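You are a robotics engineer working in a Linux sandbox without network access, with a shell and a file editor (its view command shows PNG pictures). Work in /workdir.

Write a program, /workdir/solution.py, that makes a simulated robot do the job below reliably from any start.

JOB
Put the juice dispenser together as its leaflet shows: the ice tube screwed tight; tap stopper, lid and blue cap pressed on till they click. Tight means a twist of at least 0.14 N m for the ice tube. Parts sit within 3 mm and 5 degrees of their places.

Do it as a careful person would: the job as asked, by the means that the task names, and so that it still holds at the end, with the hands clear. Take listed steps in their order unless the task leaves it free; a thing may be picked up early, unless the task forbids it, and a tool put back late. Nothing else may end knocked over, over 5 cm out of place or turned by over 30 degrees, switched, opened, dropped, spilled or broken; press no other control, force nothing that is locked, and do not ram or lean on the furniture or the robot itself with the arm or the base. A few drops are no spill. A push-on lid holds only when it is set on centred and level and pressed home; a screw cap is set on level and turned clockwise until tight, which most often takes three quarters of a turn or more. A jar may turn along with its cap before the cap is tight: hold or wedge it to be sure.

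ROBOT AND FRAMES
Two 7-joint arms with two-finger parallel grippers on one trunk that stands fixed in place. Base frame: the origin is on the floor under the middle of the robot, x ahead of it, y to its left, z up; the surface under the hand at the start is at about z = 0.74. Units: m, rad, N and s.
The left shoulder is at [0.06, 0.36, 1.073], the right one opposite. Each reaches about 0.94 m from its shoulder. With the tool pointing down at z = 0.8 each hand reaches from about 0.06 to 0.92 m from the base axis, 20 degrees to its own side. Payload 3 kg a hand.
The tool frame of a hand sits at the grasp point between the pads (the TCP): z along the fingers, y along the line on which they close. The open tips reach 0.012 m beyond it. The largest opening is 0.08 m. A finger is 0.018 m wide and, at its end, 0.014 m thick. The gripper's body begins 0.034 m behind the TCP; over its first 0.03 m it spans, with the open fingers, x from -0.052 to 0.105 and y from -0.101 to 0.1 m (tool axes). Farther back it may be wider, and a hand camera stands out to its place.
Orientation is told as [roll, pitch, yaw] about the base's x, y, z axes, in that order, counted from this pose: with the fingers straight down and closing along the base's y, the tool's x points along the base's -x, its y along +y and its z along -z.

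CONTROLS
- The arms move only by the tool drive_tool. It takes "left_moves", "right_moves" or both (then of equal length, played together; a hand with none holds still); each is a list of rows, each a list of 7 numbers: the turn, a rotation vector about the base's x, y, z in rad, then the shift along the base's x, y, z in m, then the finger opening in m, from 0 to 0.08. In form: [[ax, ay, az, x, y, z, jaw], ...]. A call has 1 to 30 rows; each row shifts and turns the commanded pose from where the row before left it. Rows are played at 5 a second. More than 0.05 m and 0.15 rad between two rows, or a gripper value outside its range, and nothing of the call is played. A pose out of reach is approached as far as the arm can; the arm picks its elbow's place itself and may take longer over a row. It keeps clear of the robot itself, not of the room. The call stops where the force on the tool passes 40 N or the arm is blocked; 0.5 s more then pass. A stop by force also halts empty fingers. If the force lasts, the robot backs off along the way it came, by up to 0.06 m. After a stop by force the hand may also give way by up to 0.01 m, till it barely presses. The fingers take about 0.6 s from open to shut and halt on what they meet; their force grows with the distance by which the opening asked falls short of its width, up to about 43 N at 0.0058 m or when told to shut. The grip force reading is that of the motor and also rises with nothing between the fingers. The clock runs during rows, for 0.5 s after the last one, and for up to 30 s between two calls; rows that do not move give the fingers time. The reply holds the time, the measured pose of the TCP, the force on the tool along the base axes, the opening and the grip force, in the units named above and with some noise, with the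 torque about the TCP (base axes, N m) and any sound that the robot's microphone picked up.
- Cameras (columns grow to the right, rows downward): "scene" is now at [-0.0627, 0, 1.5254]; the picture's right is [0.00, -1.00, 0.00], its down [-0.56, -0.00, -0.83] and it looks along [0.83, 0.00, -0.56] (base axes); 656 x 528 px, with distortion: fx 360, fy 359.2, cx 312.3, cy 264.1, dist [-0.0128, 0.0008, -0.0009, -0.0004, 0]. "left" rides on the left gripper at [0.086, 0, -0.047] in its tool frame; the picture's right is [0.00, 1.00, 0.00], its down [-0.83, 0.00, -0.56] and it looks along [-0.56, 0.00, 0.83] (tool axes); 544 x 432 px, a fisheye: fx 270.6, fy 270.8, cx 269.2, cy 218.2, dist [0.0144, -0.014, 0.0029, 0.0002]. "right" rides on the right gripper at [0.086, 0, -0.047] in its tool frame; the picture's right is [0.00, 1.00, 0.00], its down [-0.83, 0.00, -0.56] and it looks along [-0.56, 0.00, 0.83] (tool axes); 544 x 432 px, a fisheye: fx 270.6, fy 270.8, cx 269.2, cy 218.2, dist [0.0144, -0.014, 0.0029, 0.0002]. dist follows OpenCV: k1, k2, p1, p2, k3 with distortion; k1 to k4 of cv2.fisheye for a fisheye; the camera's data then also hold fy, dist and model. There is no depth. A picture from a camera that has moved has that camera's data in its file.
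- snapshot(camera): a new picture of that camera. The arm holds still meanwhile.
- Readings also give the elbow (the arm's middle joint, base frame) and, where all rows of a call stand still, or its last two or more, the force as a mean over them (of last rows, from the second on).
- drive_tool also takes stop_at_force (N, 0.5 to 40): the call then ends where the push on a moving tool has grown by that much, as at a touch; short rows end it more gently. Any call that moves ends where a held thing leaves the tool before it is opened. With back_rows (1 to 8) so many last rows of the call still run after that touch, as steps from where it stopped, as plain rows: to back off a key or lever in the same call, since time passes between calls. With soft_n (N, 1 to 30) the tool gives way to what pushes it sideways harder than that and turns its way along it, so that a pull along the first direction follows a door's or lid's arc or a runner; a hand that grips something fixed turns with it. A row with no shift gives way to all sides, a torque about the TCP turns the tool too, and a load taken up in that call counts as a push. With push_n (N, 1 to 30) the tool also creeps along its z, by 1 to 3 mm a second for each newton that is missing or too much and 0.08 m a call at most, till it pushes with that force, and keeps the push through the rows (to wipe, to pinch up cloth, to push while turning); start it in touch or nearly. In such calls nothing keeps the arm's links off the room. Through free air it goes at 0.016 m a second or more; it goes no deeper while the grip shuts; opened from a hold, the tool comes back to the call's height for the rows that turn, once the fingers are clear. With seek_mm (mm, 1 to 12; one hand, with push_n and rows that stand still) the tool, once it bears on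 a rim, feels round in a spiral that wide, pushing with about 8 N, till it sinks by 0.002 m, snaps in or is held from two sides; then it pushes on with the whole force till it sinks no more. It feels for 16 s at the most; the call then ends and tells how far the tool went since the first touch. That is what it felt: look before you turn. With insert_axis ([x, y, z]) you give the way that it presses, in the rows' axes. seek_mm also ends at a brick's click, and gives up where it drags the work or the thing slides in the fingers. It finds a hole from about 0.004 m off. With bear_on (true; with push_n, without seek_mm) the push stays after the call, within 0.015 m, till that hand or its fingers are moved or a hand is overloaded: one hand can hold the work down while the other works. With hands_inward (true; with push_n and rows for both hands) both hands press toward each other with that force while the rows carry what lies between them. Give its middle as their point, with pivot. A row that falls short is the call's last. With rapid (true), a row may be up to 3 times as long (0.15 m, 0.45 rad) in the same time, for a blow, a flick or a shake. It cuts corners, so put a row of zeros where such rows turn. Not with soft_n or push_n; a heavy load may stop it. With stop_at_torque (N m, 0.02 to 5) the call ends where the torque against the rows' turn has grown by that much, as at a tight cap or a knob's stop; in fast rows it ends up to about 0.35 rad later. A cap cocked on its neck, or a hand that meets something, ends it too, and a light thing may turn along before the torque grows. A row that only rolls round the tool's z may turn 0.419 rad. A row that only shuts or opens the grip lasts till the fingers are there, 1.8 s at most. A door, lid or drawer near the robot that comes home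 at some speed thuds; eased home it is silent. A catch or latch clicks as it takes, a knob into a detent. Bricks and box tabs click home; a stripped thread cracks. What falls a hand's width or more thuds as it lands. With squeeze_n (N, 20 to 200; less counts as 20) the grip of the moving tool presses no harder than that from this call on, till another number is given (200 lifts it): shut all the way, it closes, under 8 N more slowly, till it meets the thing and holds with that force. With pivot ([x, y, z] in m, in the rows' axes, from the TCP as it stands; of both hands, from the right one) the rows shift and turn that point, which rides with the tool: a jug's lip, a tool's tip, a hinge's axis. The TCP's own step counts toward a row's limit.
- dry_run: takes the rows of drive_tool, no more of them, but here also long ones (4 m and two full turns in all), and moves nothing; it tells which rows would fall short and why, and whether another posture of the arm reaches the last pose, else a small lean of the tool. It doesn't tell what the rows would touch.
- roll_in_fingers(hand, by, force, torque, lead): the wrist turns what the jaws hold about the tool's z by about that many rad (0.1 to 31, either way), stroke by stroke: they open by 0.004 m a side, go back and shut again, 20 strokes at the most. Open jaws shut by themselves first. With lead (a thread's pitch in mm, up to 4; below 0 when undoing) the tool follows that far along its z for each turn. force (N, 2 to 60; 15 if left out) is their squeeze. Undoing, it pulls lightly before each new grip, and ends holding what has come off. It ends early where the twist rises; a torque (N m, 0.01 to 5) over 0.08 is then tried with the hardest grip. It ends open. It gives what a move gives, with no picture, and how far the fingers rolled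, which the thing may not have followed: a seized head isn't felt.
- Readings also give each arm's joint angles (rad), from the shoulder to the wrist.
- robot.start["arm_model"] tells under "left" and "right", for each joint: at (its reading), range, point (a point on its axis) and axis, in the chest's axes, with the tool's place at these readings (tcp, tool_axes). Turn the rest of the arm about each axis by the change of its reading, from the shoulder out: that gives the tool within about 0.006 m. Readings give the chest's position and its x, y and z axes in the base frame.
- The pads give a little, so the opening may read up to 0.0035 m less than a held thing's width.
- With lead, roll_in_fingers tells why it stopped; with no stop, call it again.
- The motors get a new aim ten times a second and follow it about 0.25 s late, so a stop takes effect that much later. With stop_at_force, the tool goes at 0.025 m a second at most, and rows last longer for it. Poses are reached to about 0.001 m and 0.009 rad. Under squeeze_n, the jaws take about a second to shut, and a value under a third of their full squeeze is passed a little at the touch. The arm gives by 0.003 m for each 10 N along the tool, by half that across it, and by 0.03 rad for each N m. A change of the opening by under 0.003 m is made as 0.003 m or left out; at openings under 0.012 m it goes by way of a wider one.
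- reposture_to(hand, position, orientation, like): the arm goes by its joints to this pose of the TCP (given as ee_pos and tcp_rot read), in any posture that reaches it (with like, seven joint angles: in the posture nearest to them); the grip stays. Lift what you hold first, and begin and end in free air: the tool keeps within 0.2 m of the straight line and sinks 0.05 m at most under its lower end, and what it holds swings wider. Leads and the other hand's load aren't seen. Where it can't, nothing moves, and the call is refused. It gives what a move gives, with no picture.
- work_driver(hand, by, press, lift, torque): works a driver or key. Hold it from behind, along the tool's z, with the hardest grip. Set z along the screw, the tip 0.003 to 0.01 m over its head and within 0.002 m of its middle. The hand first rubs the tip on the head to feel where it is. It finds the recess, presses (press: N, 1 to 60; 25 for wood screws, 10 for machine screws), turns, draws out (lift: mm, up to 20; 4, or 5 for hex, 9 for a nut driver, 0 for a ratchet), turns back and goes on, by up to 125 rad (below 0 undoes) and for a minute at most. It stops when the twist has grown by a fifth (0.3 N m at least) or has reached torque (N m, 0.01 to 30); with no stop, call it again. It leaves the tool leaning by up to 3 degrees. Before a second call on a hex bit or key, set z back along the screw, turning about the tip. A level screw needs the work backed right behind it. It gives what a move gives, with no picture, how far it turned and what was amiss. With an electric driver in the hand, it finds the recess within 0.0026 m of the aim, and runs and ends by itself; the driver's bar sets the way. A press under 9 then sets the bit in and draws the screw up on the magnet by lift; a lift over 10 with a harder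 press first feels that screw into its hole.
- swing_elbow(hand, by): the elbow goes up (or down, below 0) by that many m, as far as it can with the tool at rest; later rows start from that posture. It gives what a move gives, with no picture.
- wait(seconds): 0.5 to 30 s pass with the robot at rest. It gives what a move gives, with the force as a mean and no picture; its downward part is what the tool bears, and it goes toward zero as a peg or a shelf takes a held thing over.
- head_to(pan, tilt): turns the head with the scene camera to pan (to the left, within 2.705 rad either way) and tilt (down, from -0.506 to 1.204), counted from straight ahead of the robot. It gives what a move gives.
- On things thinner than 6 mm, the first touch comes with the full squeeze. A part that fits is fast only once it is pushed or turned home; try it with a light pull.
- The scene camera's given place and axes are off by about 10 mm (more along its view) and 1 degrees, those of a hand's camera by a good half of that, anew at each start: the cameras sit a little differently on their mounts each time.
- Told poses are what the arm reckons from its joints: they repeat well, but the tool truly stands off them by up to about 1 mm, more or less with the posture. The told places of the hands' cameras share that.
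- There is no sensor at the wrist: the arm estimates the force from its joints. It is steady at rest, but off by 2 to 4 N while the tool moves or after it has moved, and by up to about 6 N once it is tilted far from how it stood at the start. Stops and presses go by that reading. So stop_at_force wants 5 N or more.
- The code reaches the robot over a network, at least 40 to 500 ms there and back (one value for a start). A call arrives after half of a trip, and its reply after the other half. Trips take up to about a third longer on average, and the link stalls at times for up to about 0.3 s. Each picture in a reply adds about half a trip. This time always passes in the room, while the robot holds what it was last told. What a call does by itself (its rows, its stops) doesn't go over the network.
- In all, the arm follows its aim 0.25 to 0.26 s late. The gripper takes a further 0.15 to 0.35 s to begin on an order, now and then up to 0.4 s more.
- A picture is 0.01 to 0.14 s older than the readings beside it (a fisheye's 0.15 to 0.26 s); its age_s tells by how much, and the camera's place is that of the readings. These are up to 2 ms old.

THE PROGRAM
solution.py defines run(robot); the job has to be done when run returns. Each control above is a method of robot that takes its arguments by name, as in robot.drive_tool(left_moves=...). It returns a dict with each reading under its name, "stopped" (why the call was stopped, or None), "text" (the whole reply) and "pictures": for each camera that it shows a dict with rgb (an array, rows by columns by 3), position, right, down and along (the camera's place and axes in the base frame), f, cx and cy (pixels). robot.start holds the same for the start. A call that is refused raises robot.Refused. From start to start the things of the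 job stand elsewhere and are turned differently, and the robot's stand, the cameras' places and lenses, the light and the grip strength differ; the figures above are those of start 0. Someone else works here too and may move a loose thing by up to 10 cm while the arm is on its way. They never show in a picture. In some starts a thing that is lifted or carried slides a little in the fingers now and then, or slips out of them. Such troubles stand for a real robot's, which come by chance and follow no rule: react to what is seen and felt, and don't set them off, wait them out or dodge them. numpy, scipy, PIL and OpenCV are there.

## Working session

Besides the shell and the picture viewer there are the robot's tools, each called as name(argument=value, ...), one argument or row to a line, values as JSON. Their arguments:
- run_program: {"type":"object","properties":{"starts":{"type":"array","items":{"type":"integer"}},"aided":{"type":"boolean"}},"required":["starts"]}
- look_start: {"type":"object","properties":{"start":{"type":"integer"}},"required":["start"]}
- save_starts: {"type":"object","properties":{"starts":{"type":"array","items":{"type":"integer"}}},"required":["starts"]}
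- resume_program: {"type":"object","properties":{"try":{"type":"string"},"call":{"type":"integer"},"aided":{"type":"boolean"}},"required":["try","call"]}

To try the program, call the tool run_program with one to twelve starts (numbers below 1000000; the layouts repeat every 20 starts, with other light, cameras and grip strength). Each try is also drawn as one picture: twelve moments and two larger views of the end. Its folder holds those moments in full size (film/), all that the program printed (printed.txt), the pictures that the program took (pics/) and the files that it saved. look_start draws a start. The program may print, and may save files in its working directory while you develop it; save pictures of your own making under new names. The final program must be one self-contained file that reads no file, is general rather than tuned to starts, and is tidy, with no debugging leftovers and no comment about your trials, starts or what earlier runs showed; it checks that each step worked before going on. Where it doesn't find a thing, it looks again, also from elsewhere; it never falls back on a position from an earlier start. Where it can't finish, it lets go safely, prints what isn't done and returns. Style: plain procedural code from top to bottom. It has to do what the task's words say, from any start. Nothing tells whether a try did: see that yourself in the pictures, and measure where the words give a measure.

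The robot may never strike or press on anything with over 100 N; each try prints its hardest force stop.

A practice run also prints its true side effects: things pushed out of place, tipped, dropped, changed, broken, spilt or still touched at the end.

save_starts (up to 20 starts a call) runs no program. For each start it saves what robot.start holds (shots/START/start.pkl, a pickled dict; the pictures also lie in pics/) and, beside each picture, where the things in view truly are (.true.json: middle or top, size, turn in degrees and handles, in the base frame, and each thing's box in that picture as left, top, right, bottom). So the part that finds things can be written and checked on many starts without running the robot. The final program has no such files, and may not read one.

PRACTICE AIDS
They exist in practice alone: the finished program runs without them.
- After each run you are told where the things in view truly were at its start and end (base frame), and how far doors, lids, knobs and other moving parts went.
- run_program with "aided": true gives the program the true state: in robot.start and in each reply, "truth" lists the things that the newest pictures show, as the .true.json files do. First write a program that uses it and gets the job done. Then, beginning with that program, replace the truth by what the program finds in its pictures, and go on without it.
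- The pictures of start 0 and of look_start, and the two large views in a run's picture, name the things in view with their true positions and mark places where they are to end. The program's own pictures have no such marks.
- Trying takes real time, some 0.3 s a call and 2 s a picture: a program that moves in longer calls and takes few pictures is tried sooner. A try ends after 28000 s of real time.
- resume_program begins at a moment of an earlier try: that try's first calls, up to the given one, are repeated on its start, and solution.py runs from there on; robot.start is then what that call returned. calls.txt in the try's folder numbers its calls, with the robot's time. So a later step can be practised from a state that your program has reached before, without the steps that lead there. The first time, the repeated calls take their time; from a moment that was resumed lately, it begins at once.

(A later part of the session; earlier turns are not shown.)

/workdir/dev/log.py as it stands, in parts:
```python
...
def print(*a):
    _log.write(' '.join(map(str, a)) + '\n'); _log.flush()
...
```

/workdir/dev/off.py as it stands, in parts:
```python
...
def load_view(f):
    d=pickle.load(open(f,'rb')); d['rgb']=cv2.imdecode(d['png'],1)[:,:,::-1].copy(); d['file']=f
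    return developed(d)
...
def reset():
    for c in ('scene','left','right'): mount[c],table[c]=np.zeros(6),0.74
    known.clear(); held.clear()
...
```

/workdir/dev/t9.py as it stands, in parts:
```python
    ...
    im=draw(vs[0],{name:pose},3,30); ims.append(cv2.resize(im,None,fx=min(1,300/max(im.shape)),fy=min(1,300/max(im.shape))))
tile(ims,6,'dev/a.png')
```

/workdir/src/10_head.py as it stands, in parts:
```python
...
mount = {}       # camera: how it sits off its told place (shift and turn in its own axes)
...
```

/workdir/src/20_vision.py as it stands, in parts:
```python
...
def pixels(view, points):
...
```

```bash
cd /workdir && cat dev/mk.sh dev/mk3.sh dev/tr.sh dev/mv.sh dev/log.py dev/lab3.py dev/off.py; ls runs/029_start36 runs/029_start36/film | head -80
```

```text
#!/bin/sh
cd /workdir; cat src/*.py dev/log.py > solution.py; python3 -m py_compile solution.py
#!/bin/sh
( cat src/*.py dev/log.py; echo "PLAN = $1"; cat dev/lab3.py ) > solution.py
#!/bin/sh
# usage: tr.sh run from-pattern
sed -n "/$2/,\$p" runs/$1/trace.txt | grep -v "^  File\|^    [a-z~^]\|every row is in reach" | sed -E 's/the force on the tool changed by as much.*/touch>/; s/ (length|contrast)=[0-9.]+//g' | cut -c1-${3:-170}
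#!/bin/sh
sed -E 's/ +/ /g' runs/$1/moves.txt | awk -v a=$2 -v b=$3 '$1>=a && $1<=b' | cut -c1-200


# ---- development logging
import pickle as _pickle, copy as _copy, traceback as _tb
_views = []
_look = look
_truth = {}
_TN={'stand':'dispenser stand','cup':'drip cup','grid':'drip grid','tank':'dispenser tank','stopper':'tap stopper','tube':'ice tube','lid':'dispenser lid','cap':'ice tube cap','parts tray':'dispenser parts tray','tank tray':'dispenser tank tray'}
_log = open('trace.txt', 'w')
def print(*a):
    _log.write(' '.join(map(str, a)) + '\n'); _log.flush()
def look(robot, camera):
    snap = robot.snapshot
    got = {}
    class P:
        def wait(self, **k): return robot.wait(**k)
        def snapshot(self, **k):
            got.update(snap(**k)); return got
    view = _look(P(), camera)
    t = got.get('truth') or []
    for e in t: _truth[e['name']] = e
    d = {k: v for k, v in view.items() if k not in ('image', 'grain', 'rgb')}
    d.update(png=cv2.imencode('.png', view['rgb'][:, :, ::-1])[1], truth=t, known=_copy.deepcopy(known), held=_copy.deepcopy(held), mount=_copy.deepcopy(mount), table=dict(table), clock=readings['clock'], told=got['pictures'][camera]['position'])
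    _pickle.dump(d, open('view%03d.pkl' % len(_views), 'wb'))
    print('[view %d %s t=%.0f call %d]' % (len(_views), camera, readings['clock'], _calls[0]))
    _views.append(1)
    return view
def _fmt(v):
    if isinstance(v, np.ndarray): return '(' + ' '.join('%.1f' % x for x in v) + ')'
    if isinstance(v, (float, np.floating)): return '%.2f' % v
    return str(v)
def trace(tag, name, pose, **k):
    s = '  ' + tag + ' ' + (name or '')
    t = _truth.get(_TN.get(name))
    if t and pose is not None:
        a = np.radians(t['yaw'] - 90); c = np.array([*t['centre'][:2], t['foot_top_z'][0]])
        mid = pose[0] + pose[1] @ np.array([{'stand': 0.035, 'tank': 0.0235}.get(name, 0), 0, t['size'][2] / 2])
        s += ' ERR' + _fmt((mid - t['centre']) / MM)
        if name in FACING: s += ' yaw %.1f' % (wrapped(bearing(pose[1][:, 0]) - a) / DEG)
        tilt = np.degrees(np.arccos(min(1, pose[1][2, 2])))
        if tilt > 0.05 or t['tilt']: s += ' tilt %.1f/%s' % (tilt, t['tilt'])
    elif pose is not None: s += ' at' + _fmt(pose[0] / MM)
    print(s + ' ' + ' '.join(a + '=' + _fmt(b) for a, b in k.items()))
_calls = [0]
_cl = open('moves.txt', 'w')
_run = run
def run(robot):
    class W:
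        start = robot.start
        Refused = robot.Refused
        def __getattr__(self, n):
            f = getattr(robot, n)
            def g(**k):
                r = f(**k); _calls[0] += 1
                if 'clock' in r and n not in ('wait', 'snapshot', 'dry_run'):
                    h = k.get('hand') or ('left' if 'left_moves' in k else 'right')
                    _cl.write('%d %s %s t=%.1f %s rot%s open %.1f grip %.0f F%s M%s q%s %s\n' % (_calls[0], n[:5], h[0], r['clock'], _fmt(np.array(r[h + '_ee_pos']) / MM), _fmt(np.degrees(r[h + '_tcp_rot'])), r[h + '_opening'] / MM, r[h + '_grip_force'], _fmt(np.array(r[h + '_wrist_force'])), np.round(r[h + '_moment'], 2), np.round(r[h + '_joint angles'], 2), {a: b for a, b in k.items() if 'moves' not in a and a != 'hand'})); _cl.flush()
                odd = [l for l in r.get('text', '').split('\n') if l.startswith(('stopped', 'heard')) or 'short' in l]
                if odd and n != 'dry_run': print('    <call %d %s t=%s: %s>' % (_calls[0], n, r.get('clock'), ' | '.join(odd)[:230]))
                return r
            return g
    try:
        _run(W())
    except Exception:
        print(_tb.format_exc()[-900:])
    try:
        t = robot.snapshot(camera='scene').get('truth') or []
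        for e in t:
            if e['name'] in _TN.values() and 'tray' not in e['name']: print('  END', e['name'], _fmt(np.array(e['centre']) / MM), 'yaw', e['yaw'], 'tilt', e['tilt'], e['foot_top_z'])
    except Exception: pass
    import builtins
    builtins.print(''.join(l for l in open('trace.txt') if not l.startswith((' ', '[', '='))) [-600:])

# ---- lab: knocks parts over once, after their first pick
_pick = pick
_plan = dict(PLAN)
def _flip(robot, name):
    r, h, w, _, _ = SPARE_GRIPS[name]
    park(robot, 'left'); park(robot, 'right')
    measure_grip(look(robot, 'right'))
    heading = bearing(-held['right']['pose'][1][0])
    back = {'cup': 6, 'grid': 11, 'cap': 5, 'stopper': 0, 'lid': 0}[name]
    y = toward(heading); z = UP
    grip = (r * y + (h - back) * UP) * MM, np.column_stack([np.cross(y, z), y, z])
    offer = np.array(OFFER_AT), Rotation.from_euler('xyz', OFFER_TURN).as_matrix() @ FINGERS_DOWN
    p, a = combined(combined(offer, inverse(grip)), inverse(held['right']['pose']))
    swing_arm(robot, 'right', p, Rotation.from_matrix(a @ FINGERS_DOWN).as_euler('xyz'), PASSING['right'])
    set_jaw(robot, 'left', (w + 16) * MM)
    swing_arm(robot, 'left', offer[0] + [0, 0.12, 0], OFFER_TURN, PASSING['left'])
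    move(robot, 'left', *combined(known[name], (grip[0] - 0.03 * UP, grip[1])))
    close_on(robot, 'left', name, grip, w, 0)
    let_go(robot, 'right')
    move(robot, 'right', tool('right')[0] + 0.08 * known[name][1][:, 2], tool('right')[1])
    park(robot, 'right'); park(robot, 'left')
    top = rims_of(name)[:, 2].max()
    spot = home['lid' if name in ('lid', 'cap') else 'cup'][0] + (top + 0.002) * UP
    poses = [combined((spot, turned(t * DEG * UP) @ turned([np.pi, 0, 0])), grip) for t in range(0, 360, 10)]
    p, a = min(poses, key=lambda q: awkwardness('left', name, q, (w + 16) * MM))
    travel(robot, 'left', p + 0.04 * UP, a); feel(robot, 'left', p, a, 4 * MM, 6)
    let_go(robot, 'left'); rise(robot, 'left', 0.08)
def _side(robot, name):
    hand = PARTS[name]['hand']
    if name == 'tube':
        travel(robot, hand, known['tank tray'][0] + [-0.05, -0.03, 0.148], pointing(0.2, -28 * DEG), 0.93)
    else:
        spot = home['lid' if name == 'cap' else 'cup'][0]
        travel(robot, hand, spot + [0.01, -0.01, 0.027 if name == 'stopper' else 0.045], pointing(-0.7, (-50 if name == 'stopper' else -57) * DEG), 0.86)
    set_jaw(robot, hand, 0.075)
def _toss(robot, name):
    hand = PARTS[name]['hand']; p, a = tool(hand)
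    travel(robot, hand, p + 0.4 * (seat_of(name)[0] - p) * [1, 1, 0] * (hand == 'right') + 0.03 * UP, a)
    set_jaw(robot, hand, 0.08)
def pick(robot, name):
    _pick(robot, name)
    if held and name in _plan:
        mode = _plan.pop(name); print('  LAB', name, mode)
        {'flip': _flip, 'side': _side, 'toss': _toss}[mode](robot, name)
        raise RuntimeError('LAB dropped the ' + name)
import sys, glob, pickle, time, json
import numpy as np, cv2
sys.path.insert(0,'dev')
src=''.join(open(f).read() for f in sorted(glob.glob('src/*.py')))
def trace(*a,**k): pass
exec(compile(src,'src','exec'))
np.set_printoptions(precision=2,suppress=True,linewidth=170)
TN={'stand':'dispenser stand','cup':'drip cup','grid':'drip grid','tank':'dispenser tank','stopper':'tap stopper','tube':'ice tube','lid':'dispenser lid','cap':'ice tube cap','parts tray':'dispenser parts tray','tank tray':'dispenser tank tray'}
def true_pose(truth,name):
    t=[e for e in truth if e['name']==TN[name]]
    if not t: return None
    t=t[0]; a=np.radians(t['yaw']-90); c=np.array([*t['centre'][:2],t['foot_top_z'][0]])
    c=c-{'stand':0.035,'tank':0.0235}.get(name,0)*toward(a)
    return c,turned(a*UP)
def load_view(f):
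    d=pickle.load(open(f,'rb')); d['rgb']=cv2.imdecode(d['png'],1)[:,:,::-1].copy(); d['file']=f
    return developed(d)
def load_run(d): return [load_view(f) for f in sorted(glob.glob(d+'/**/view*.pkl',recursive=True))]
def reset():
    for c in ('scene','left','right'): mount[c],table[c]=np.zeros(6),0.74
    known.clear(); held.clear()
def draw(view,poses,sc=2,crop=None):
    im=cv2.resize(view['rgb'][:,:,::-1],None,fx=sc,fy=sc,interpolation=cv2.INTER_CUBIC); allu=[]
    for n,p in poses.items():
        e=edges_near(view,n,p,3)
        if not e: continue
        hit=(e[3]*np.exp(-0.5*e[4]**2)).max(1)
        u=(pixels(view,e[0])+0.5)*sc-0.5; allu.append(u)
        for q,h in zip(u,hit): cv2.circle(im,(int(round(q[0]*4)),int(round(q[1]*4))),4,(0,255,0) if h>0.45 else (255,0,255),-1,cv2.LINE_AA,2)
    if crop and allu:
        u=np.vstack(allu); lo=np.maximum(u.min(0)-crop,0).astype(int); hi=(u.max(0)+crop).astype(int); im=im[lo[1]:hi[1],lo[0]:hi[0]]
    return im[::-1,::-1].copy() if view['camera']!='scene' else im
from vis import tile
def newheld(h): return {k:(dict(name=g[0],pose=g[1]) if isinstance(g,tuple) else g) for k,g in h.items()}
runs/029_start36:
calls.txt
film
film.png
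moves.txt
pics
printed.txt
solution.py
trace.txt
view000.pkl
view001.pkl
view002.pkl
view003.pkl
view004.pkl
view005.pkl
view006.pkl
view007.pkl
view008.pkl
view009.pkl
view010.pkl
view011.pkl
view012.pkl
view013.pkl
view014.pkl
view015.pkl
view016.pkl
view017.pkl
view018.pkl
view019.pkl
view020.pkl
view021.pkl
view022.pkl
view023.pkl
view024.pkl
view025.pkl
view026.pkl
view027.pkl
view028.pkl
view029.pkl
view030.pkl
view031.pkl
view032.pkl
view033.pkl
view034.pkl
view035.pkl
view036.pkl
view037.pkl
view038.pkl
view039.pkl
view040.pkl
view041.pkl
view042.pkl
view043.pkl
view044.pkl
view045.pkl
view046.pkl
view047.pkl
view048.pkl
view049.pkl
view050.pkl
view051.pkl
view052.pkl
view053.pkl
view054.pkl
view055.pkl
view056.pkl
view057.pkl
view058.pkl
view059.pkl
view060.pkl
view061.pkl
view062.pkl
view063.pkl
view064.pkl
view065.pkl
view066.pkl
view067.pkl
view068.pkl
view069.pkl
view070.pkl
```

```bash
cd /workdir && cat runs/029_start36/printed.txt | head -30; sh dev/tr.sh 029_start36 "" 170 | grep -v "is_there\|^\[view" | head -90
```

```text
: the stopper lies where no hand can take it
Trouble: the stopper lies where no hand can take it
Trouble: the stopper lies where no hand can take it
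Trouble: the stopper lies where no hand can take it
Trouble: the stopper lies where no hand can take it
Trouble: the stopper lies where no hand can take it
Trouble: the stopper lies where no hand can take it
Trouble: the stopper lies where no hand can take it
Trouble: the stopper lies where no hand can take it
Trouble: the stopper lies where no hand can take it
Trouble: the stopper lies where no hand can take it
Not done: stopper, tube, lid, cap.
sed: -e expression #1, char 0: no previous regular expression
```

```bash
cd /workdir && sh dev/tr.sh 029_start36 "view 0" 170 | grep -v "is_there" | head -120
```

```text
[view 0 scene t=8 call 7]
[view 1 left t=12 call 10]
[view 2 left t=15 call 13]
[view 3 left t=20 call 16]
[view 4 left t=24 call 19]
  found stand ERR(0.0 -0.1 0.5) yaw 0.1 score=1.34 share=0.84
  mount left  shift=(-0.1 5.1 0.9) turn=(0.2 -0.2 0.0) rough=0.16 table=740.18
[view 5 left t=33 call 23]
[view 6 left t=36 call 26]
  found tank ERR(-0.3 0.7 0.2) yaw -0.7 score=0.92 share=0.91
  found tube ERR(-0.3 -0.8 -1.1) score=0.83 share=0.79
[view 7 right t=43 call 30]
[view 8 right t=47 call 33]
[view 9 right t=52 call 37]
[view 10 right t=56 call 40]
  found lid ERR(-0.3 1.1 -0.1) score=1.45 share=0.79
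  found cup ERR(-0.1 -1.4 -0.7) score=0.85 share=0.81
  found grid ERR(0.9 -0.7 -0.1) score=1.35 share=0.79
  found stopper ERR(0.4 -0.2 -0.4) score=1.29 share=0.85
  found cap ERR(1.2 0.6 -0.1) score=1.29 share=0.86
  mount right  shift=(-1.5 5.4 0.8) turn=(0.2 -0.1 0.8) rough=0.52 table=739.61
  ===== cup 
[view 11 left t=71 call 44]
[view 12 left t=97 call 56]
  grasp  how=(-32.1 33.0 9.0) room=6.18 reach=-346.83
[view 13 right t=109 call 62]
  shut  opening=57.20
[view 14 right t=118 call 69]
  grip cup ERR(0.7 0.4 0.4) tilt 0.2/0 share=0.94 shift=(-0.4 -0.3 -0.7) turn=(-0.3 -0.0 -0.0)
[view 15 right t=123 call 73]
  grip cup ERR(-0.3 0.3 0.9) tilt 0.4/0 share=0.92 shift=(0.2 -0.0 -0.2) turn=(0.2 -0.1 0.4)
    <call 75 drive_tool t=126.0: stopped in row 7 (right hand): touch>
  lowered  touched=True proud=(-0.4 0.5 0.9) heard=[]
[view 16 right t=131 call 81]
  seat  off=(-0.6 0.3 1.0) turn=(0.0 -0.0 -0.0)
  ===== grid 
  grasp  how=(-73.2 33.0 3.5) room=16.02 reach=-344.02
[view 17 right t=145 call 87]
  shut  opening=56.90
    <call 91 drive_tool t=150.7: stopped in row 2 (right hand): the held thing left the tool; the commanded pose is now the measured one>
Trouble: the right hand was stopped: stopped in row 2 (right hand): the held thing left the tool; the commanded pose is now the measured one
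[view 18 right t=162 call 100]
[view 19 right t=166 call 103]
[view 20 right t=192 call 106]
[view 21 right t=196 call 109]
  resting grid ERR(0.7 0.1 -0.2) tilt 167.7/167 share=0.78 lean=167.70
  spare left cost=12.08 at=(469.6 -126.8 764.2) z=(1.8 0.1 -9.8) floor=-0.03 room=0.88
[view 22 left t=216 call 114]
  shut  opening=56.20
[view 23 left t=233 call 123]
  grip grid ERR(0.9 -0.5 0.3) tilt 79.0/80 share=0.73 shift=(1.1 0.1 0.3) turn=(0.1 -0.9 0.3)
  shut  opening=56.20
[view 24 right t=258 call 136]
  grip grid ERR(-0.4 0.4 0.3) tilt 3.2/2 share=0.84 shift=(-0.8 0.6 1.5) turn=(-0.7 -3.4 -0.2)
[view 25 right t=263 call 140]
  grip grid ERR(-1.1 0.0 1.9) tilt 0.3/1 share=0.82 shift=(0.0 -0.1 -0.2) turn=(-0.2 -0.2 -0.1)
    <call 142 drive_tool t=266.2: stopped in row 7 (right hand): touch>
  lowered  touched=True proud=(0.1 1.4 3.5) heard=[]
[view 26 right t=271 call 148]
  seat  off=(0.5 0.7 0.9) turn=(0.3 -0.4 0.0)
  ===== tank 
  grasp  how=(9.4 0.0 110.0) room=67.10 reach=-304.04
[view 27 left t=285 call 155]
  shut  opening=3.60
[view 28 left t=297 call 164]
  grip tank ERR(0.0 0.2 -0.6) yaw 0.0 tilt 0.5/0 share=0.79 shift=(-1.9 1.1 -0.2) turn=(0.0 -0.6 -0.7)
[view 29 left t=301 call 168]
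  grip tank ERR(-0.6 -0.4 -0.4) yaw 0.2 tilt 0.1/0 share=0.80 shift=(-0.4 0.1 -0.1) turn=(-0.0 -0.1 -0.1)
    <call 170 drive_tool t=307.2: stopped in row 21 (left hand): touch>
  lowered  touched=True proud=(0.1 0.5 -0.1) heard=[]
[view 30 left t=310 call 174]
  seat  off=(-0.6 1.1 -0.7) turn=(0.3 0.3 -0.3)
  ===== stopper 
  grasp  how=(-13.2 25.0 15.0) room=8.39 reach=-364.02
[view 31 right t=317 call 179]
  found stopper ERR(-118.5 12.8 -0.7) tilt 0.0/90 score=0.66 share=0.56
[view 32 right t=323 call 183]
[view 33 right t=327 call 186]
[view 34 right t=351 call 189]
[view 35 right t=355 call 192]
  resting stopper ERR(11.7 7.4 0.6) tilt 94.1/90 share=0.63 lean=94.12
Trouble: the stopper lies where no hand can take it
[view 36 right t=379 call 197]
[view 37 right t=383 call 200]
[view 38 right t=407 call 203]
[view 39 right t=411 call 206]
[view 40 right t=435 call 210]
[view 41 right t=439 call 213]
[view 42 right t=462 call 216]
[view 43 right t=466 call 219]
  resting stopper ERR(-0.5 -0.1 -0.1) tilt 90.9/90 share=0.81 lean=90.90
Trouble: the stopper lies where no hand can take it
[view 44 right t=490 call 224]
[view 45 right t=494 call 227]
[view 46 right t=517 call 230]
[view 47 right t=521 call 233]
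  resting stopper ERR(-1.0 -0.2 1.2) tilt 90.1/90 share=0.79 lean=90.14
Trouble: the stopper lies where no hand can take it
[view 48 right t=546 call 238]
[view 49 right t=551 call 241]
[view 50 right t=575 call 244]
[view 51 right t=579 call 247]
[view 52 right t=605 call 251]
[view 53 right t=609 call 254]
[view 54 right t=634 call 257]
[view 55 right t=638 call 260]
  resting stopper ERR(-0.1 0.5 1.1) tilt 91.0/90 share=0.78 lean=90.95
Trouble: the stopper lies where no hand can take it
[view 56 right t=669 call 266]
[view 57 right t=674 call 269]
[view 58 right t=697 call 272]
[view 59 right t=701 call 275]
  resting stopper ERR(-0.9 -0.2 0.8) tilt 90.2/90 share=0.81 lean=90.22
Trouble: the stopper lies where no hand can take it
[view 60 right t=727 call 280]
[view 61 right t=732 call 283]
[view 62 right t=755 call 286]
[view 63 right t=760 call 289]
[view 64 right t=786 call 293]
[view 65 right t=790 call 296]
```

```bash
cd /workdir && cat > dev/t13.py <<'E'
import sys; sys.path.insert(0,'dev')
from off import *
run=sys.argv[1]; ims=[]
for i in sys.argv[2:]:
    v=load_view('runs/%s/view%03d.pkl'%(run,int(i)))
    for e in v['truth']:
        if e['name'] in ('tap stopper','drip grid','ice tube cap'): print(i,e['name'],np.round(e['centre'],3),e['tilt'])
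    im=v['rgb'][::-1,::-1,::-1].copy(); cv2.putText(im,i,(5,20),0,0.7,(0,255,255),2); ims.append(im)
rows=[np.hstack(ims[k:k+3]+[ims[0]*0]*(3-len(ims[k:k+3]))) for k in range(0,len(ims),3)]
cv2.imwrite('dev/a.png',np.vstack(rows))
E
python3 dev/t13.py 029_start36 17 18 21 22 31 43; sh dev/mv.sh 029_start36 84 122
```

```text
17 drip grid [ 0.41 -0.18  0.77] 0
17 tap stopper [ 0.48 -0.15  0.76] 0
17 ice tube cap [ 0.53 -0.23  0.75] 0
18 drip grid [ 0.47 -0.13  0.76] 167
18 tap stopper [ 0.53 -0.19  0.76] 90
18 ice tube cap [ 0.53 -0.23  0.75] 0
21 drip grid [ 0.47 -0.13  0.76] 167
21 tap stopper [ 0.53 -0.19  0.76] 90
21 ice tube cap [ 0.53 -0.23  0.75] 0
22 drip grid [ 0.47 -0.13  0.76] 167
22 tap stopper [ 0.53 -0.19  0.76] 90
22 ice tube cap [ 0.53 -0.23  0.75] 0
31 drip grid [0.44 0.1  0.77] 0
31 tap stopper [ 0.53 -0.19  0.76] 90
31 ice tube cap [ 0.53 -0.23  0.75] 0
43 drip grid [0.44 0.1  0.77] 0
43 tap stopper [ 0.53 -0.19  0.76] 90
43 ice tube cap [ 0.53 -0.23  0.75] 0
85 drive r t=143.5 (409.3 -185.4 856.5) rot(-0.1 -33.1 -73.5) open 73.1 grip 0 F(1.3 1.2 -1.3) M[-0.27 -0.04 0.04] q[-1.01 -0.64 1.8 2.64 0.18 0.64 1.87] {}
88 drive r t=145.7 (409.4 -183.8 820.7) rot(0.0 -33.0 -73.3) open 73.1 grip 0 F(1.8 0.8 -2.9) M[-0.26 -0.02 0.04] q[-1.12 -0.73 1.96 2.61 0.33 0.58 1.8 ] {}
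89 drive r t=147.7 (409.3 -184.0 786.9) rot(0.0 -32.9 -73.3) open 73.1 grip 0 F(1.5 -0.9 -1.1) M[0. 0.12 0.03] q[-1.21 -0.81 2.09 2.58 0.46 0.52 1.75] {'stop_at_force': 8}
90 drive r t=149.5 (409.4 -184.0 786.9) rot(0.0 -32.9 -73.3) open 56.9 grip 17 F(1.5 -0.8 -1.2) M[0.01 0.11 0.03] q[-1.21 -0.81 2.09 2.58 0.46 0.52 1.74] {'squeeze_n': 20}
91 drive r t=150.7 (409.1 -183.9 822.6) rot(-0.2 -33.1 -73.1) open 51.8 grip 0 F(-0.1 1.4 -3.1) M[-0.31 -0.07 0.01] q[-1.09 -0.77 1.94 2.61 0.41 0.6 1.74] {}
93 drive r t=153.5 (409.2 -183.8 822.6) rot(-0.2 -33.1 -73.1) open 31.7 grip 0 F(-0.1 1.5 -3.3) M[-0.33 -0.07 0. ] q[-1.09 -0.77 1.94 2.61 0.41 0.6 1.74] {}
94 drive r t=154.4 (409.1 -184.1 847.7) rot(-0.2 -33.0 -73.1) open 31.7 grip 0 F(1.1 0.2 -4.1) M[-0.35 0.02 -0.12] q[-1. -0.75 1.83 2.62 0.38 0.65 1.73] {}
95 drive r t=155.2 (399.5 -152.1 853.0) rot(-0.2 -33.2 -73.1) open 31.7 grip 0 F(1.9 -1.3 -1.8) M[-0.08 0.03 -0.01] q[-0.95 -0.77 1.83 2.57 0.38 0.73 1.78] {}
96 drive r t=156.2 (400.0 -152.5 902.1) rot(-0.2 -33.0 -73.0) open 31.7 grip 0 F(1.9 0.4 -2.5) M[-0.24 0.08 -0.13] q[-0.8 -0.75 1.63 2.58 0.32 0.84 1.76] {}
97 drive r t=157.3 (400.2 -152.4 979.5) rot(-0.2 -33.0 -73.0) open 31.7 grip 0 F(2.1 -0.4 -3.0) M[-0.17 0.08 -0.21] q[-0.62 -0.78 1.36 2.54 0.25 1.02 1.7 ] {}
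98 drive r t=161.0 (395.6 -181.3 980.5) rot(0.2 15.0 -9.8) open 31.7 grip 0 F(-0.3 -0.7 -1.0) M[0.14 0.05 0. ] q[-0.19 -0.31 0.61 2.56 0.36 1.09 0.35] {}
101 drive r t=165.1 (387.4 -222.3 980.0) rot(0.1 4.9 60.1) open 31.7 grip 0 F(1.4 0.4 -1.1) M[-0.08 0.18 0. ] q[ 0. -0.46 0.44 2.74 0.18 0.9 -0.78] {}
104 drive r t=191.3 (490.0 -127.7 838.4) rot(-0.3 14.9 -10.3) open 31.7 grip 0 F(0.1 -3.4 -1.2) M[ 0.33 -0.09 -0.11] q[-0.06 0.37 0.51 2.28 -0.05 0.75 0.65] {}
107 drive r t=195.4 (473.5 -121.3 841.3) rot(0.0 4.9 60.2) open 31.7 grip 0 F(1.1 -1.5 -1.2) M[0.22 0.07 0.11] q[-0.16 0.32 0.65 2.41 -0.43 0.6 -0.2 ] {}
110 drive r t=209.2 (400.1 -379.8 1100.2) rot(0.3 -0.1 0.0) open 31.7 grip 0 F(2.3 -0.7 -1.7) M[0.02 0.32 0. ] q[-0.47 -0.73 0.35 2.62 0.25 1.23 -0.29] {}
112 drive l t=214.6 (457.7 -127.6 833.6) rot(8.8 6.1 -121.9) open 73.4 grip 0 F(0.3 1.1 -1.7) M[-0.28 0. -0.02] q[ 0.42 0.62 0.5 1.95 -0.75 0.64 -0.7 ] {}
115 drive l t=217.8 (461.9 -128.0 798.7) rot(8.6 6.1 -122.2) open 73.4 grip 0 F(-0.4 1.2 0.3) M[-0.17 -0.11 -0.04] q[ 0.46 0.7 0.45 1.91 -0.8 0.61 -0.67] {}
116 drive l t=220.0 (467.6 -128.3 764.5) rot(8.6 6.1 -122.2) open 73.4 grip 0 F(1.8 -1.8 0.8) M[0.05 0.19 0.15] q[ 0.48 0.78 0.4 1.86 -0.84 0.57 -0.65] {'stop_at_force': 8}
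117 drive l t=221.8 (467.6 -128.4 764.4) rot(8.6 6.1 -122.2) open 56.2 grip 18 F(1.8 -1.8 0.8) M[0.06 0.2 0.16] q[ 0.48 0.78 0.4 1.86 -0.84 0.57 -0.65] {'squeeze_n': 20}
118 drive l t=222.8 (468.8 -127.8 799.7) rot(8.6 6.2 -122.2) open 56.2 grip 18 F(1.9 -0.7 -2.9) M[ 0. 0.06 -0.08] q[ 0.45 0.71 0.45 1.9 -0.79 0.61 -0.69] {}
119 drive l t=223.7 (468.2 -128.0 814.4) rot(8.6 6.1 -122.2) open 56.2 grip 17 F(0.5 -1.5 -1.9) M[0.07 0.03 0.06] q[ 0.44 0.68 0.47 1.91 -0.77 0.63 -0.71] {}
120 drive l t=229.0 (399.2 476.6 1100.0) rot(0.2 0.2 -0.1) open 56.2 grip 17 F(-0.7 -1.3 -0.5) M[ 0.13 -0.15 -0.08] q[-0.36 -0.62 0.03 2.58 0.01 1.18 -0.34] {}
121 repos l t=232.2 (519.6 -0.4 1180.9) rot(-89.8 -45.2 0.0) open 56.2 grip 18 F(-1.6 -0.1 -3.3) M[-0.59 0.04 0.07] q[ 0.26 -0.07 0.11 2.27 1.8 1.27 -1.45] {'position': [0.52, 0.0, 1.18], 'orientation
```

View /workdir/dev/a.png

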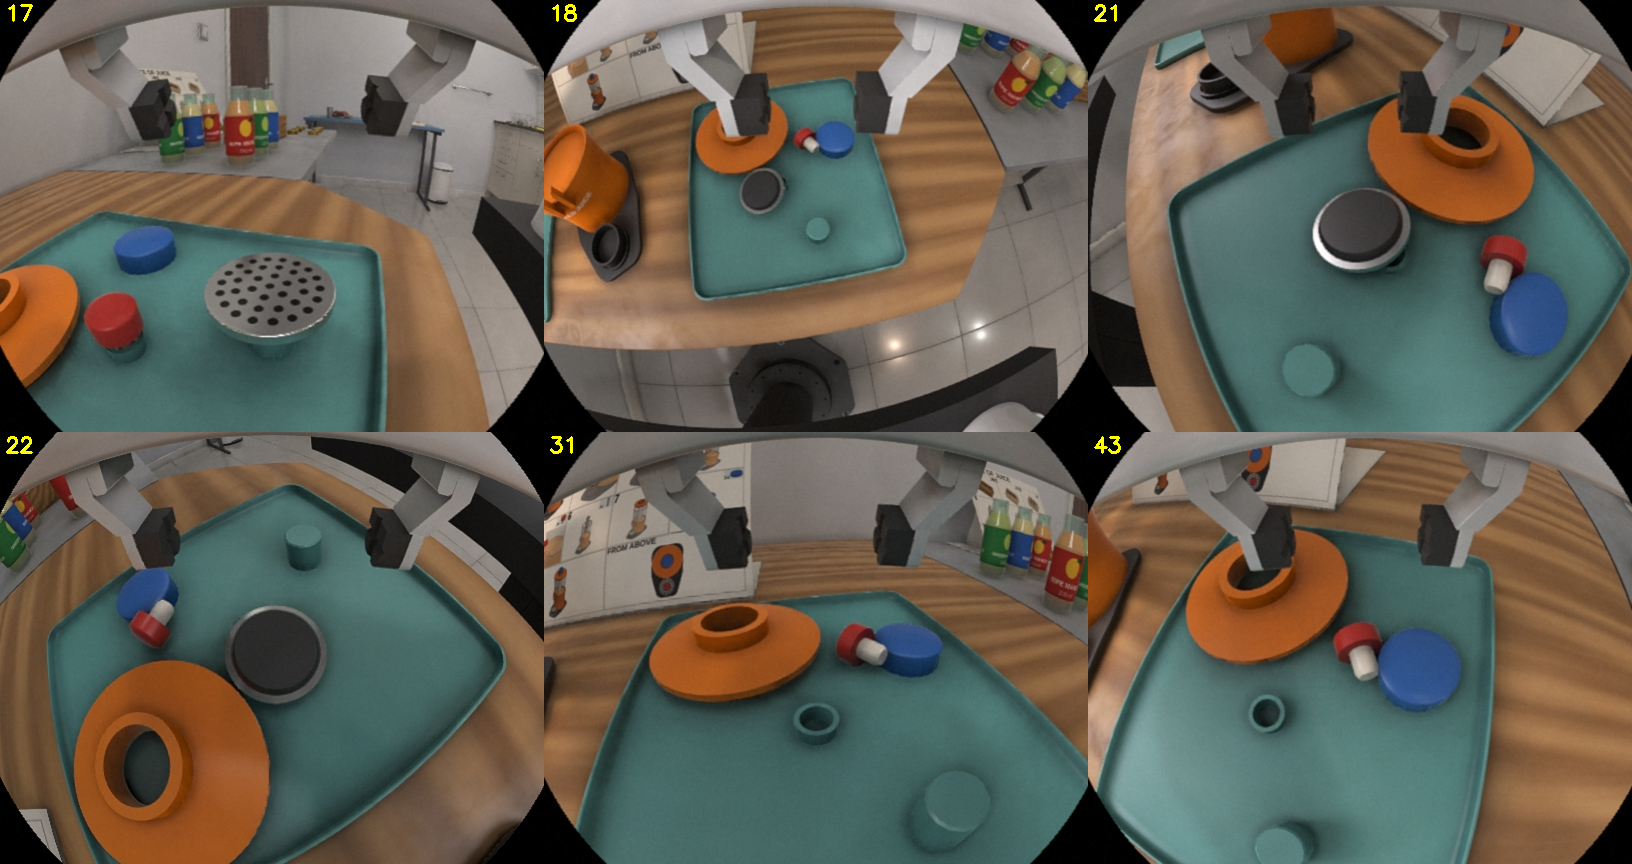

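```bash
cd /workdir && for f in runs/0*_start*/trace.txt; do awk -v f=$f '/=====/{p=$2} /LAB/{lab=1} /left the tool|slipped out/{ if ($0 ~ /<call|slipped/) print f, p, (lab?"(lab seen)":""), $2,$4,$7,$8}' $f; done | sed 's/runs\///; s/\/trace.txt//' | sort -t_ -k2,2V | head -70
```

```text
021_start2 grid  87 t=139.8: row 13
025_start3   86 t=148.9: | stopped
021_start5 tube  161 t=232.6: row 2
021_start7 tube  162 t=250.1: row 2
022_start11 grid  89 t=180.0: row 2
023_start11 tank  165 t=314.5: row 5
023_start13 grid  87 t=127.9: row 1
023_start13 lid  233 t=389.5: | stopped
023_start14 cup  59 t=107.1: row 28
023_start17 cup  64 t=109.9: row 7
023_start17 grid  132 t=207.8: row 6
023_start19 tube  184 t=270.3: row 2
029_start36 grid  91 t=150.7: row 2
028_start36 grid (lab seen) 148 t=278.0: row 2
028_start36 grid (lab seen) 191 t=374.7: | stopped
```

```bash
cd /workdir && cat dev/t9.py; sh dev/tr.sh 029_start24 "= tube" 170 | grep -v "is_there" | head -60;  sh dev/tr.sh 028_start24 "= tube" 170 | grep -v "is_there" | head -30
```

```text
import sys; sys.path.insert(0,'dev')
from off import *
CASES=[('026_start4',(29,30),'cup'),('026_start4',(29,30),'grid'),('026_start4',(32,33),'grid'),('026_start4',(29,30),'cap'),('026_start4',(29,30),'lid'),('026_start4',(35,36),'tube'),
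('026_start16',(26,27),'grid'),('026_start16',(26,27),'cap'),('026_start16',(26,27),'stopper'),('026_start16',(29,30),'stopper'),('026_start16',(26,27),'lid'),('026_start16',(32,33),'tube'),('026_start16',(26,27),'cup'),('026_start4',(29,30),'stopper'),
('022_start11',(18,19),'grid'),('023_start11',(30,31),'tank'),('023_start11',(32,33),'tank')]
import off
if "-v" in sys.argv: off.trace=lambda tag,n,p,**k: print("     ",tag,p[0]*1000,round(lean_of(p)/DEG),{a:round(float(b),2) for a,b in k.items()})
sel=sys.argv[1:]
ims=[]
for k,(run,idx,name) in enumerate(CASES):
    if sel and str(k) not in sel and name not in sel: continue
    vs=[load_view(f'runs/{run}/view{i:03d}.pkl') for i in idx]
    reset(); mount.update(vs[0]['mount']); table.update(vs[0]['table']); known.update(vs[0]['known'])
    T={e['name']:e for v in vs for e in v['truth']}
    if run.startswith('026'):
        for n in ('cup','grid','cap','lid','stopper','tube'):
            known[n]=(np.array([0,0,0.]),np.eye(3))
            if TN[n] in T and T[TN[n]]['tilt']>170: known[n]=(np.array([*T[TN[n]]['centre'][:2],T[TN[n]]['foot_top_z'][1]]),turned([np.pi,0,0]))
    e=T.get(TN[name]); c=np.array(e['centre']) if e and e['centre'][2]>0.7 and e['centre'][1]>-0.5 else known['parts tray'][0]
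    t=time.time(); pose=resting_pose(vs,name,c+[0.03,-0.04,0],200); t=time.time()-t
    if pose is None: print(k,run,name,'None',e and (e['centre'],e['tilt']),'%.1fs'%t); continue
    top=max(z for _,_,z,_ in room_of(name)); mid=pose[0]+pose[1]@np.array([0.0235*(name=='tank'),0,top*MM/2])
    print(k,run,name,'err',(mid-c)/MM,'lean %.0f/%s'%(lean_of(pose)/DEG,e and e['tilt']),'share %.2f len %.0f'%support(vs,name,pose),'%.1fs'%t)
    im=draw(vs[0],{name:pose},3,30); ims.append(cv2.resize(im,None,fx=min(1,300/max(im.shape)),fy=min(1,300/max(im.shape))))
tile(ims,6,'dev/a.png')
  ===== tube 
  grasp  how=(-2.7 0.0 144.0) room=43.05 reach=-253.49
[view 37 left t=443 call 207]
  shut  opening=40.00
  LAB tube side
Trouble: LAB dropped the tube
[view 38 left t=467 call 223]
[view 39 left t=472 call 226]
[view 40 left t=494 call 229]
[view 41 left t=499 call 232]
  resting tube ERR(-1.6 -0.1 -0.3) tilt 88.9/90 share=0.81 lean=88.94
  spare left cost=7.48 at=(417.4 290.2 764.8) z=(6.8 1.2 -7.2) floor=6.42 room=10.81
[view 42 left t=519 call 236]
  shut  opening=40.00
[view 43 left t=538 call 245]
  grip tube ERR(0.3 0.9 -0.7) tilt 0.3/179 share=0.81 shift=(-0.7 -0.2 1.0) turn=(0.3 -0.2 -0.0)
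    <call 247 drive_tool t=543.1: stopped in row 12 (left hand): touch>
  set down tube ERR(-0.4 0.7 -50.1) tilt 0.3/179 proud=(0.4 -0.0 1.4)
  grasp  how=(-2.7 0.0 144.0) room=43.05 reach=-253.49
[view 44 left t=552 call 254]
  found tube ERR(76.5 13.1 -0.3) tilt 0.0/180 score=0.55 share=0.44
[view 45 left t=557 call 258]
[view 46 left t=562 call 261]
[view 47 left t=584 call 264]
[view 48 left t=588 call 267]
  resting tube ERR(-0.2 0.4 -2.0) tilt 179.7/180 share=0.67 lean=179.72
Trouble: the tube lies where no hand can take it
[view 49 left t=610 call 272]
[view 50 left t=614 call 275]
[view 51 left t=636 call 278]
[view 52 left t=641 call 281]
  resting tube ERR(-0.3 0.5 -1.8) tilt 180.0/180 share=0.65 lean=180.00
Trouble: the tube lies where no hand can take it
[view 53 left t=661 call 286]
[view 54 left t=666 call 289]
[view 55 left t=688 call 292]
[view 56 left t=693 call 295]
  resting tube ERR(0.2 0.4 -1.8) tilt 179.9/180 share=0.66 lean=179.91
Trouble: the tube lies where no hand can take it
[view 57 left t=714 call 300]
[view 58 left t=719 call 303]
[view 59 left t=741 call 306]
[view 60 left t=746 call 309]
  resting tube ERR(-0.5 0.3 -1.6) tilt 179.7/180 share=0.64 lean=179.69
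Trouble: the tube lies where no hand can take it
[view 61 left t=766 call 314]
[view 62 left t=771 call 317]
[view 63 left t=793 call 320]
[view 64 left t=798 call 323]
  resting tube ERR(0.0 0.4 -1.8) tilt 179.9/180 share=0.67 lean=179.87
Trouble: the tube lies where no hand can take it
[view 65 left t=819 call 328]
[view 66 left t=824 call 331]
[view 67 left t=846 call 334]
[view 68 left t=850 call 337]
  resting tube ERR(-0.3 0.3 -1.7) tilt 179.9/180 share=0.65 lean=179.86
Trouble: the tube lies where no hand can take it
[view 69 left t=871 call 342]
[view 70 left t=876 call 345]
[view 71 left t=896 call 348]
  ===== tube 
  grasp  how=(-2.6 0.0 144.0) room=52.21 reach=-253.94
[view 42 left t=608 call 295]
  shut  opening=40.00
  LAB tube side
Trouble: LAB dropped the tube
[view 43 left t=634 call 311]
[view 44 left t=639 call 314]
[view 45 left t=662 call 317]
[view 46 left t=667 call 320]
  resting tube ERR(-1.7 -0.1 -0.6) tilt 89.1/90 share=0.81 lean=89.14
  spare left cost=5.01 at=(415.4 290.4 764.3) z=(4.8 0.9 -8.7) floor=3.60 room=20.51
[view 47 left t=684 call 324]
  shut  opening=39.60
    <call 330 drive_tool t=695.9: left hand out of reach, approached as far as the arm can: row 5 (row 5: joint 5, 6 at its end (1 is at the shoulder); short by 0.004 m a
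    <call 331 drive_tool t=697.7: left hand out of reach, approached as far as the arm can: row 1 (row 1: joint 5, 6 at its end (1 is at the shoulder); short by 0.007 m a
Trouble: the left hand fell short of its aim
    <call 333 drive_tool t=700.6: left hand out of reach, approached as far as the arm can: row 1 (row 1: joint 5, 6 at its end (1 is at the shoulder); short by 0.022 m a
    <call 334 drive_tool t=701.6: left hand out of reach, approached as far as the arm can: row 1 (row 1: joint 5, 6 at its end (1 is at the shoulder); short by 0.025 m a
Trouble: the left hand fell short of its aim
    <call 335 drive_tool t=702.7: left hand out of reach, approached as far as the arm can: row 1 (row 1: joint 5, 6 at its end (1 is at the shoulder); short by 0.007 m a
    <call 336 drive_tool t=703.7: left hand out of reach, approached as far as the arm can: row 1 (row 1: joint 5, 6 at its end (1 is at the shoulder); short by 0.007 m a
Trouble: the left hand fell short of its aim
    <call 338 drive_tool t=706.5: left hand out of reach, approached as far as the arm can: row 1 (row 1: joint 5, 6 at its end (1 is at the shoulder); short by 0.026 m a
    <call 339 drive_tool t=707.5: left hand out of reach, approached as far as the arm can: row 1 (row 1: joint 5, 6 at its end (1 is at the shoulder); short by 0.026 m a
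Trouble: the left hand fell short of its aim
    <call 340 drive_tool t=708.6: left hand out of reach, approached as far as the arm can: row 1 (row 1: joint 5, 6 at its end (1 is at the shoulder); short by 0.007 m a
    <call 341 drive_tool t=709.6: left hand out of reach, approached as far as the arm can: row 1 (row 1: joint 5, 6 at its end (1 is at the shoulder); short by 0.007 m a
Trouble: the left hand fell short of its aim
    <call 343 drive_tool t=712.4: left hand out of reach, approached as far as the arm can: row 1 (row 1: joint 5, 6 at its end (1 is at the shoulder); short by 0.026 m a
```

```bash
cd /workdir && cat > dev/t14.py <<'E'
import sys; sys.path.insert(0,'dev')
from off import *
ims=[]
for run,i in [('029_start24',38),('029_start24',40),('029_start24',41),('029_start24',42),('029_start24',47),('029_start24',37),('026_start4',35),('026_start16',32)]:
    v=load_view('runs/%s/view%03d.pkl'%(run,i)); reset(); mount.update(v['mount'])
    e=[e for e in v['truth'] if e['name']=='ice tube'][0]; print(run,i,e)
    u=pixels(v,np.array(e['centre']))
    h=130; x=int(np.clip(u[0],h,544-h)); y=int(np.clip(u[1],h,432-h))
    im=cv2.resize(v['rgb'][y-h:y+h,x-h:x+h,::-1],None,fx=1.8,fy=1.8,interpolation=cv2.INTER_CUBIC)[::-1,::-1].copy()
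    cv2.putText(im,run+' %d'%i,(5,20),0,0.7,(0,255,255),2); ims.append(im)
cv2.imwrite('dev/a.png',np.vstack([np.hstack(ims[:4]),np.hstack(ims[4:])]))
E
python3 dev/t14.py
```

```text
029_start24 38 {'name': 'ice tube', 'centre': [0.478, 0.301, 0.764], 'size': [0.04, 0.04, 0.168], 'yaw': -79.0, 'tilt': 90, 'foot_top_z': [0.743, 0.785]}
029_start24 40 {'name': 'ice tube', 'centre': [0.478, 0.301, 0.764], 'size': [0.04, 0.04, 0.168], 'yaw': -79.0, 'tilt': 90, 'foot_top_z': [0.743, 0.785]}
029_start24 41 {'name': 'ice tube', 'centre': [0.478, 0.301, 0.764], 'size': [0.04, 0.04, 0.168], 'yaw': -79.0, 'tilt': 90, 'foot_top_z': [0.743, 0.785]}
029_start24 42 {'name': 'ice tube', 'centre': [0.478, 0.301, 0.764], 'size': [0.04, 0.04, 0.168], 'yaw': -79.0, 'tilt': 90, 'foot_top_z': [0.743, 0.785]}
029_start24 47 {'name': 'ice tube', 'centre': [0.578, 0.244, 0.828], 'size': [0.04, 0.04, 0.168], 'yaw': 28.0, 'tilt': 180, 'foot_top_z': [0.744, 0.912]}
029_start24 37 {'name': 'ice tube', 'centre': [0.581, 0.244, 0.828], 'size': [0.04, 0.04, 0.168], 'yaw': -92.0, 'tilt': 0, 'foot_top_z': [0.744, 0.912]}
026_start4 35 {'name': 'ice tube', 'centre': [0.479, 0.254, 0.764], 'size': [0.04, 0.04, 0.168], 'yaw': -95.0, 'tilt': 90, 'foot_top_z': [0.744, 0.785]}
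026_start16 32 {'name': 'ice tube', 'centre': [0.452, 0.317, 0.764], 'size': [0.04, 0.04, 0.168], 'yaw': -84.0, 'tilt': 90, 'foot_top_z': [0.737, 0.791]}
```

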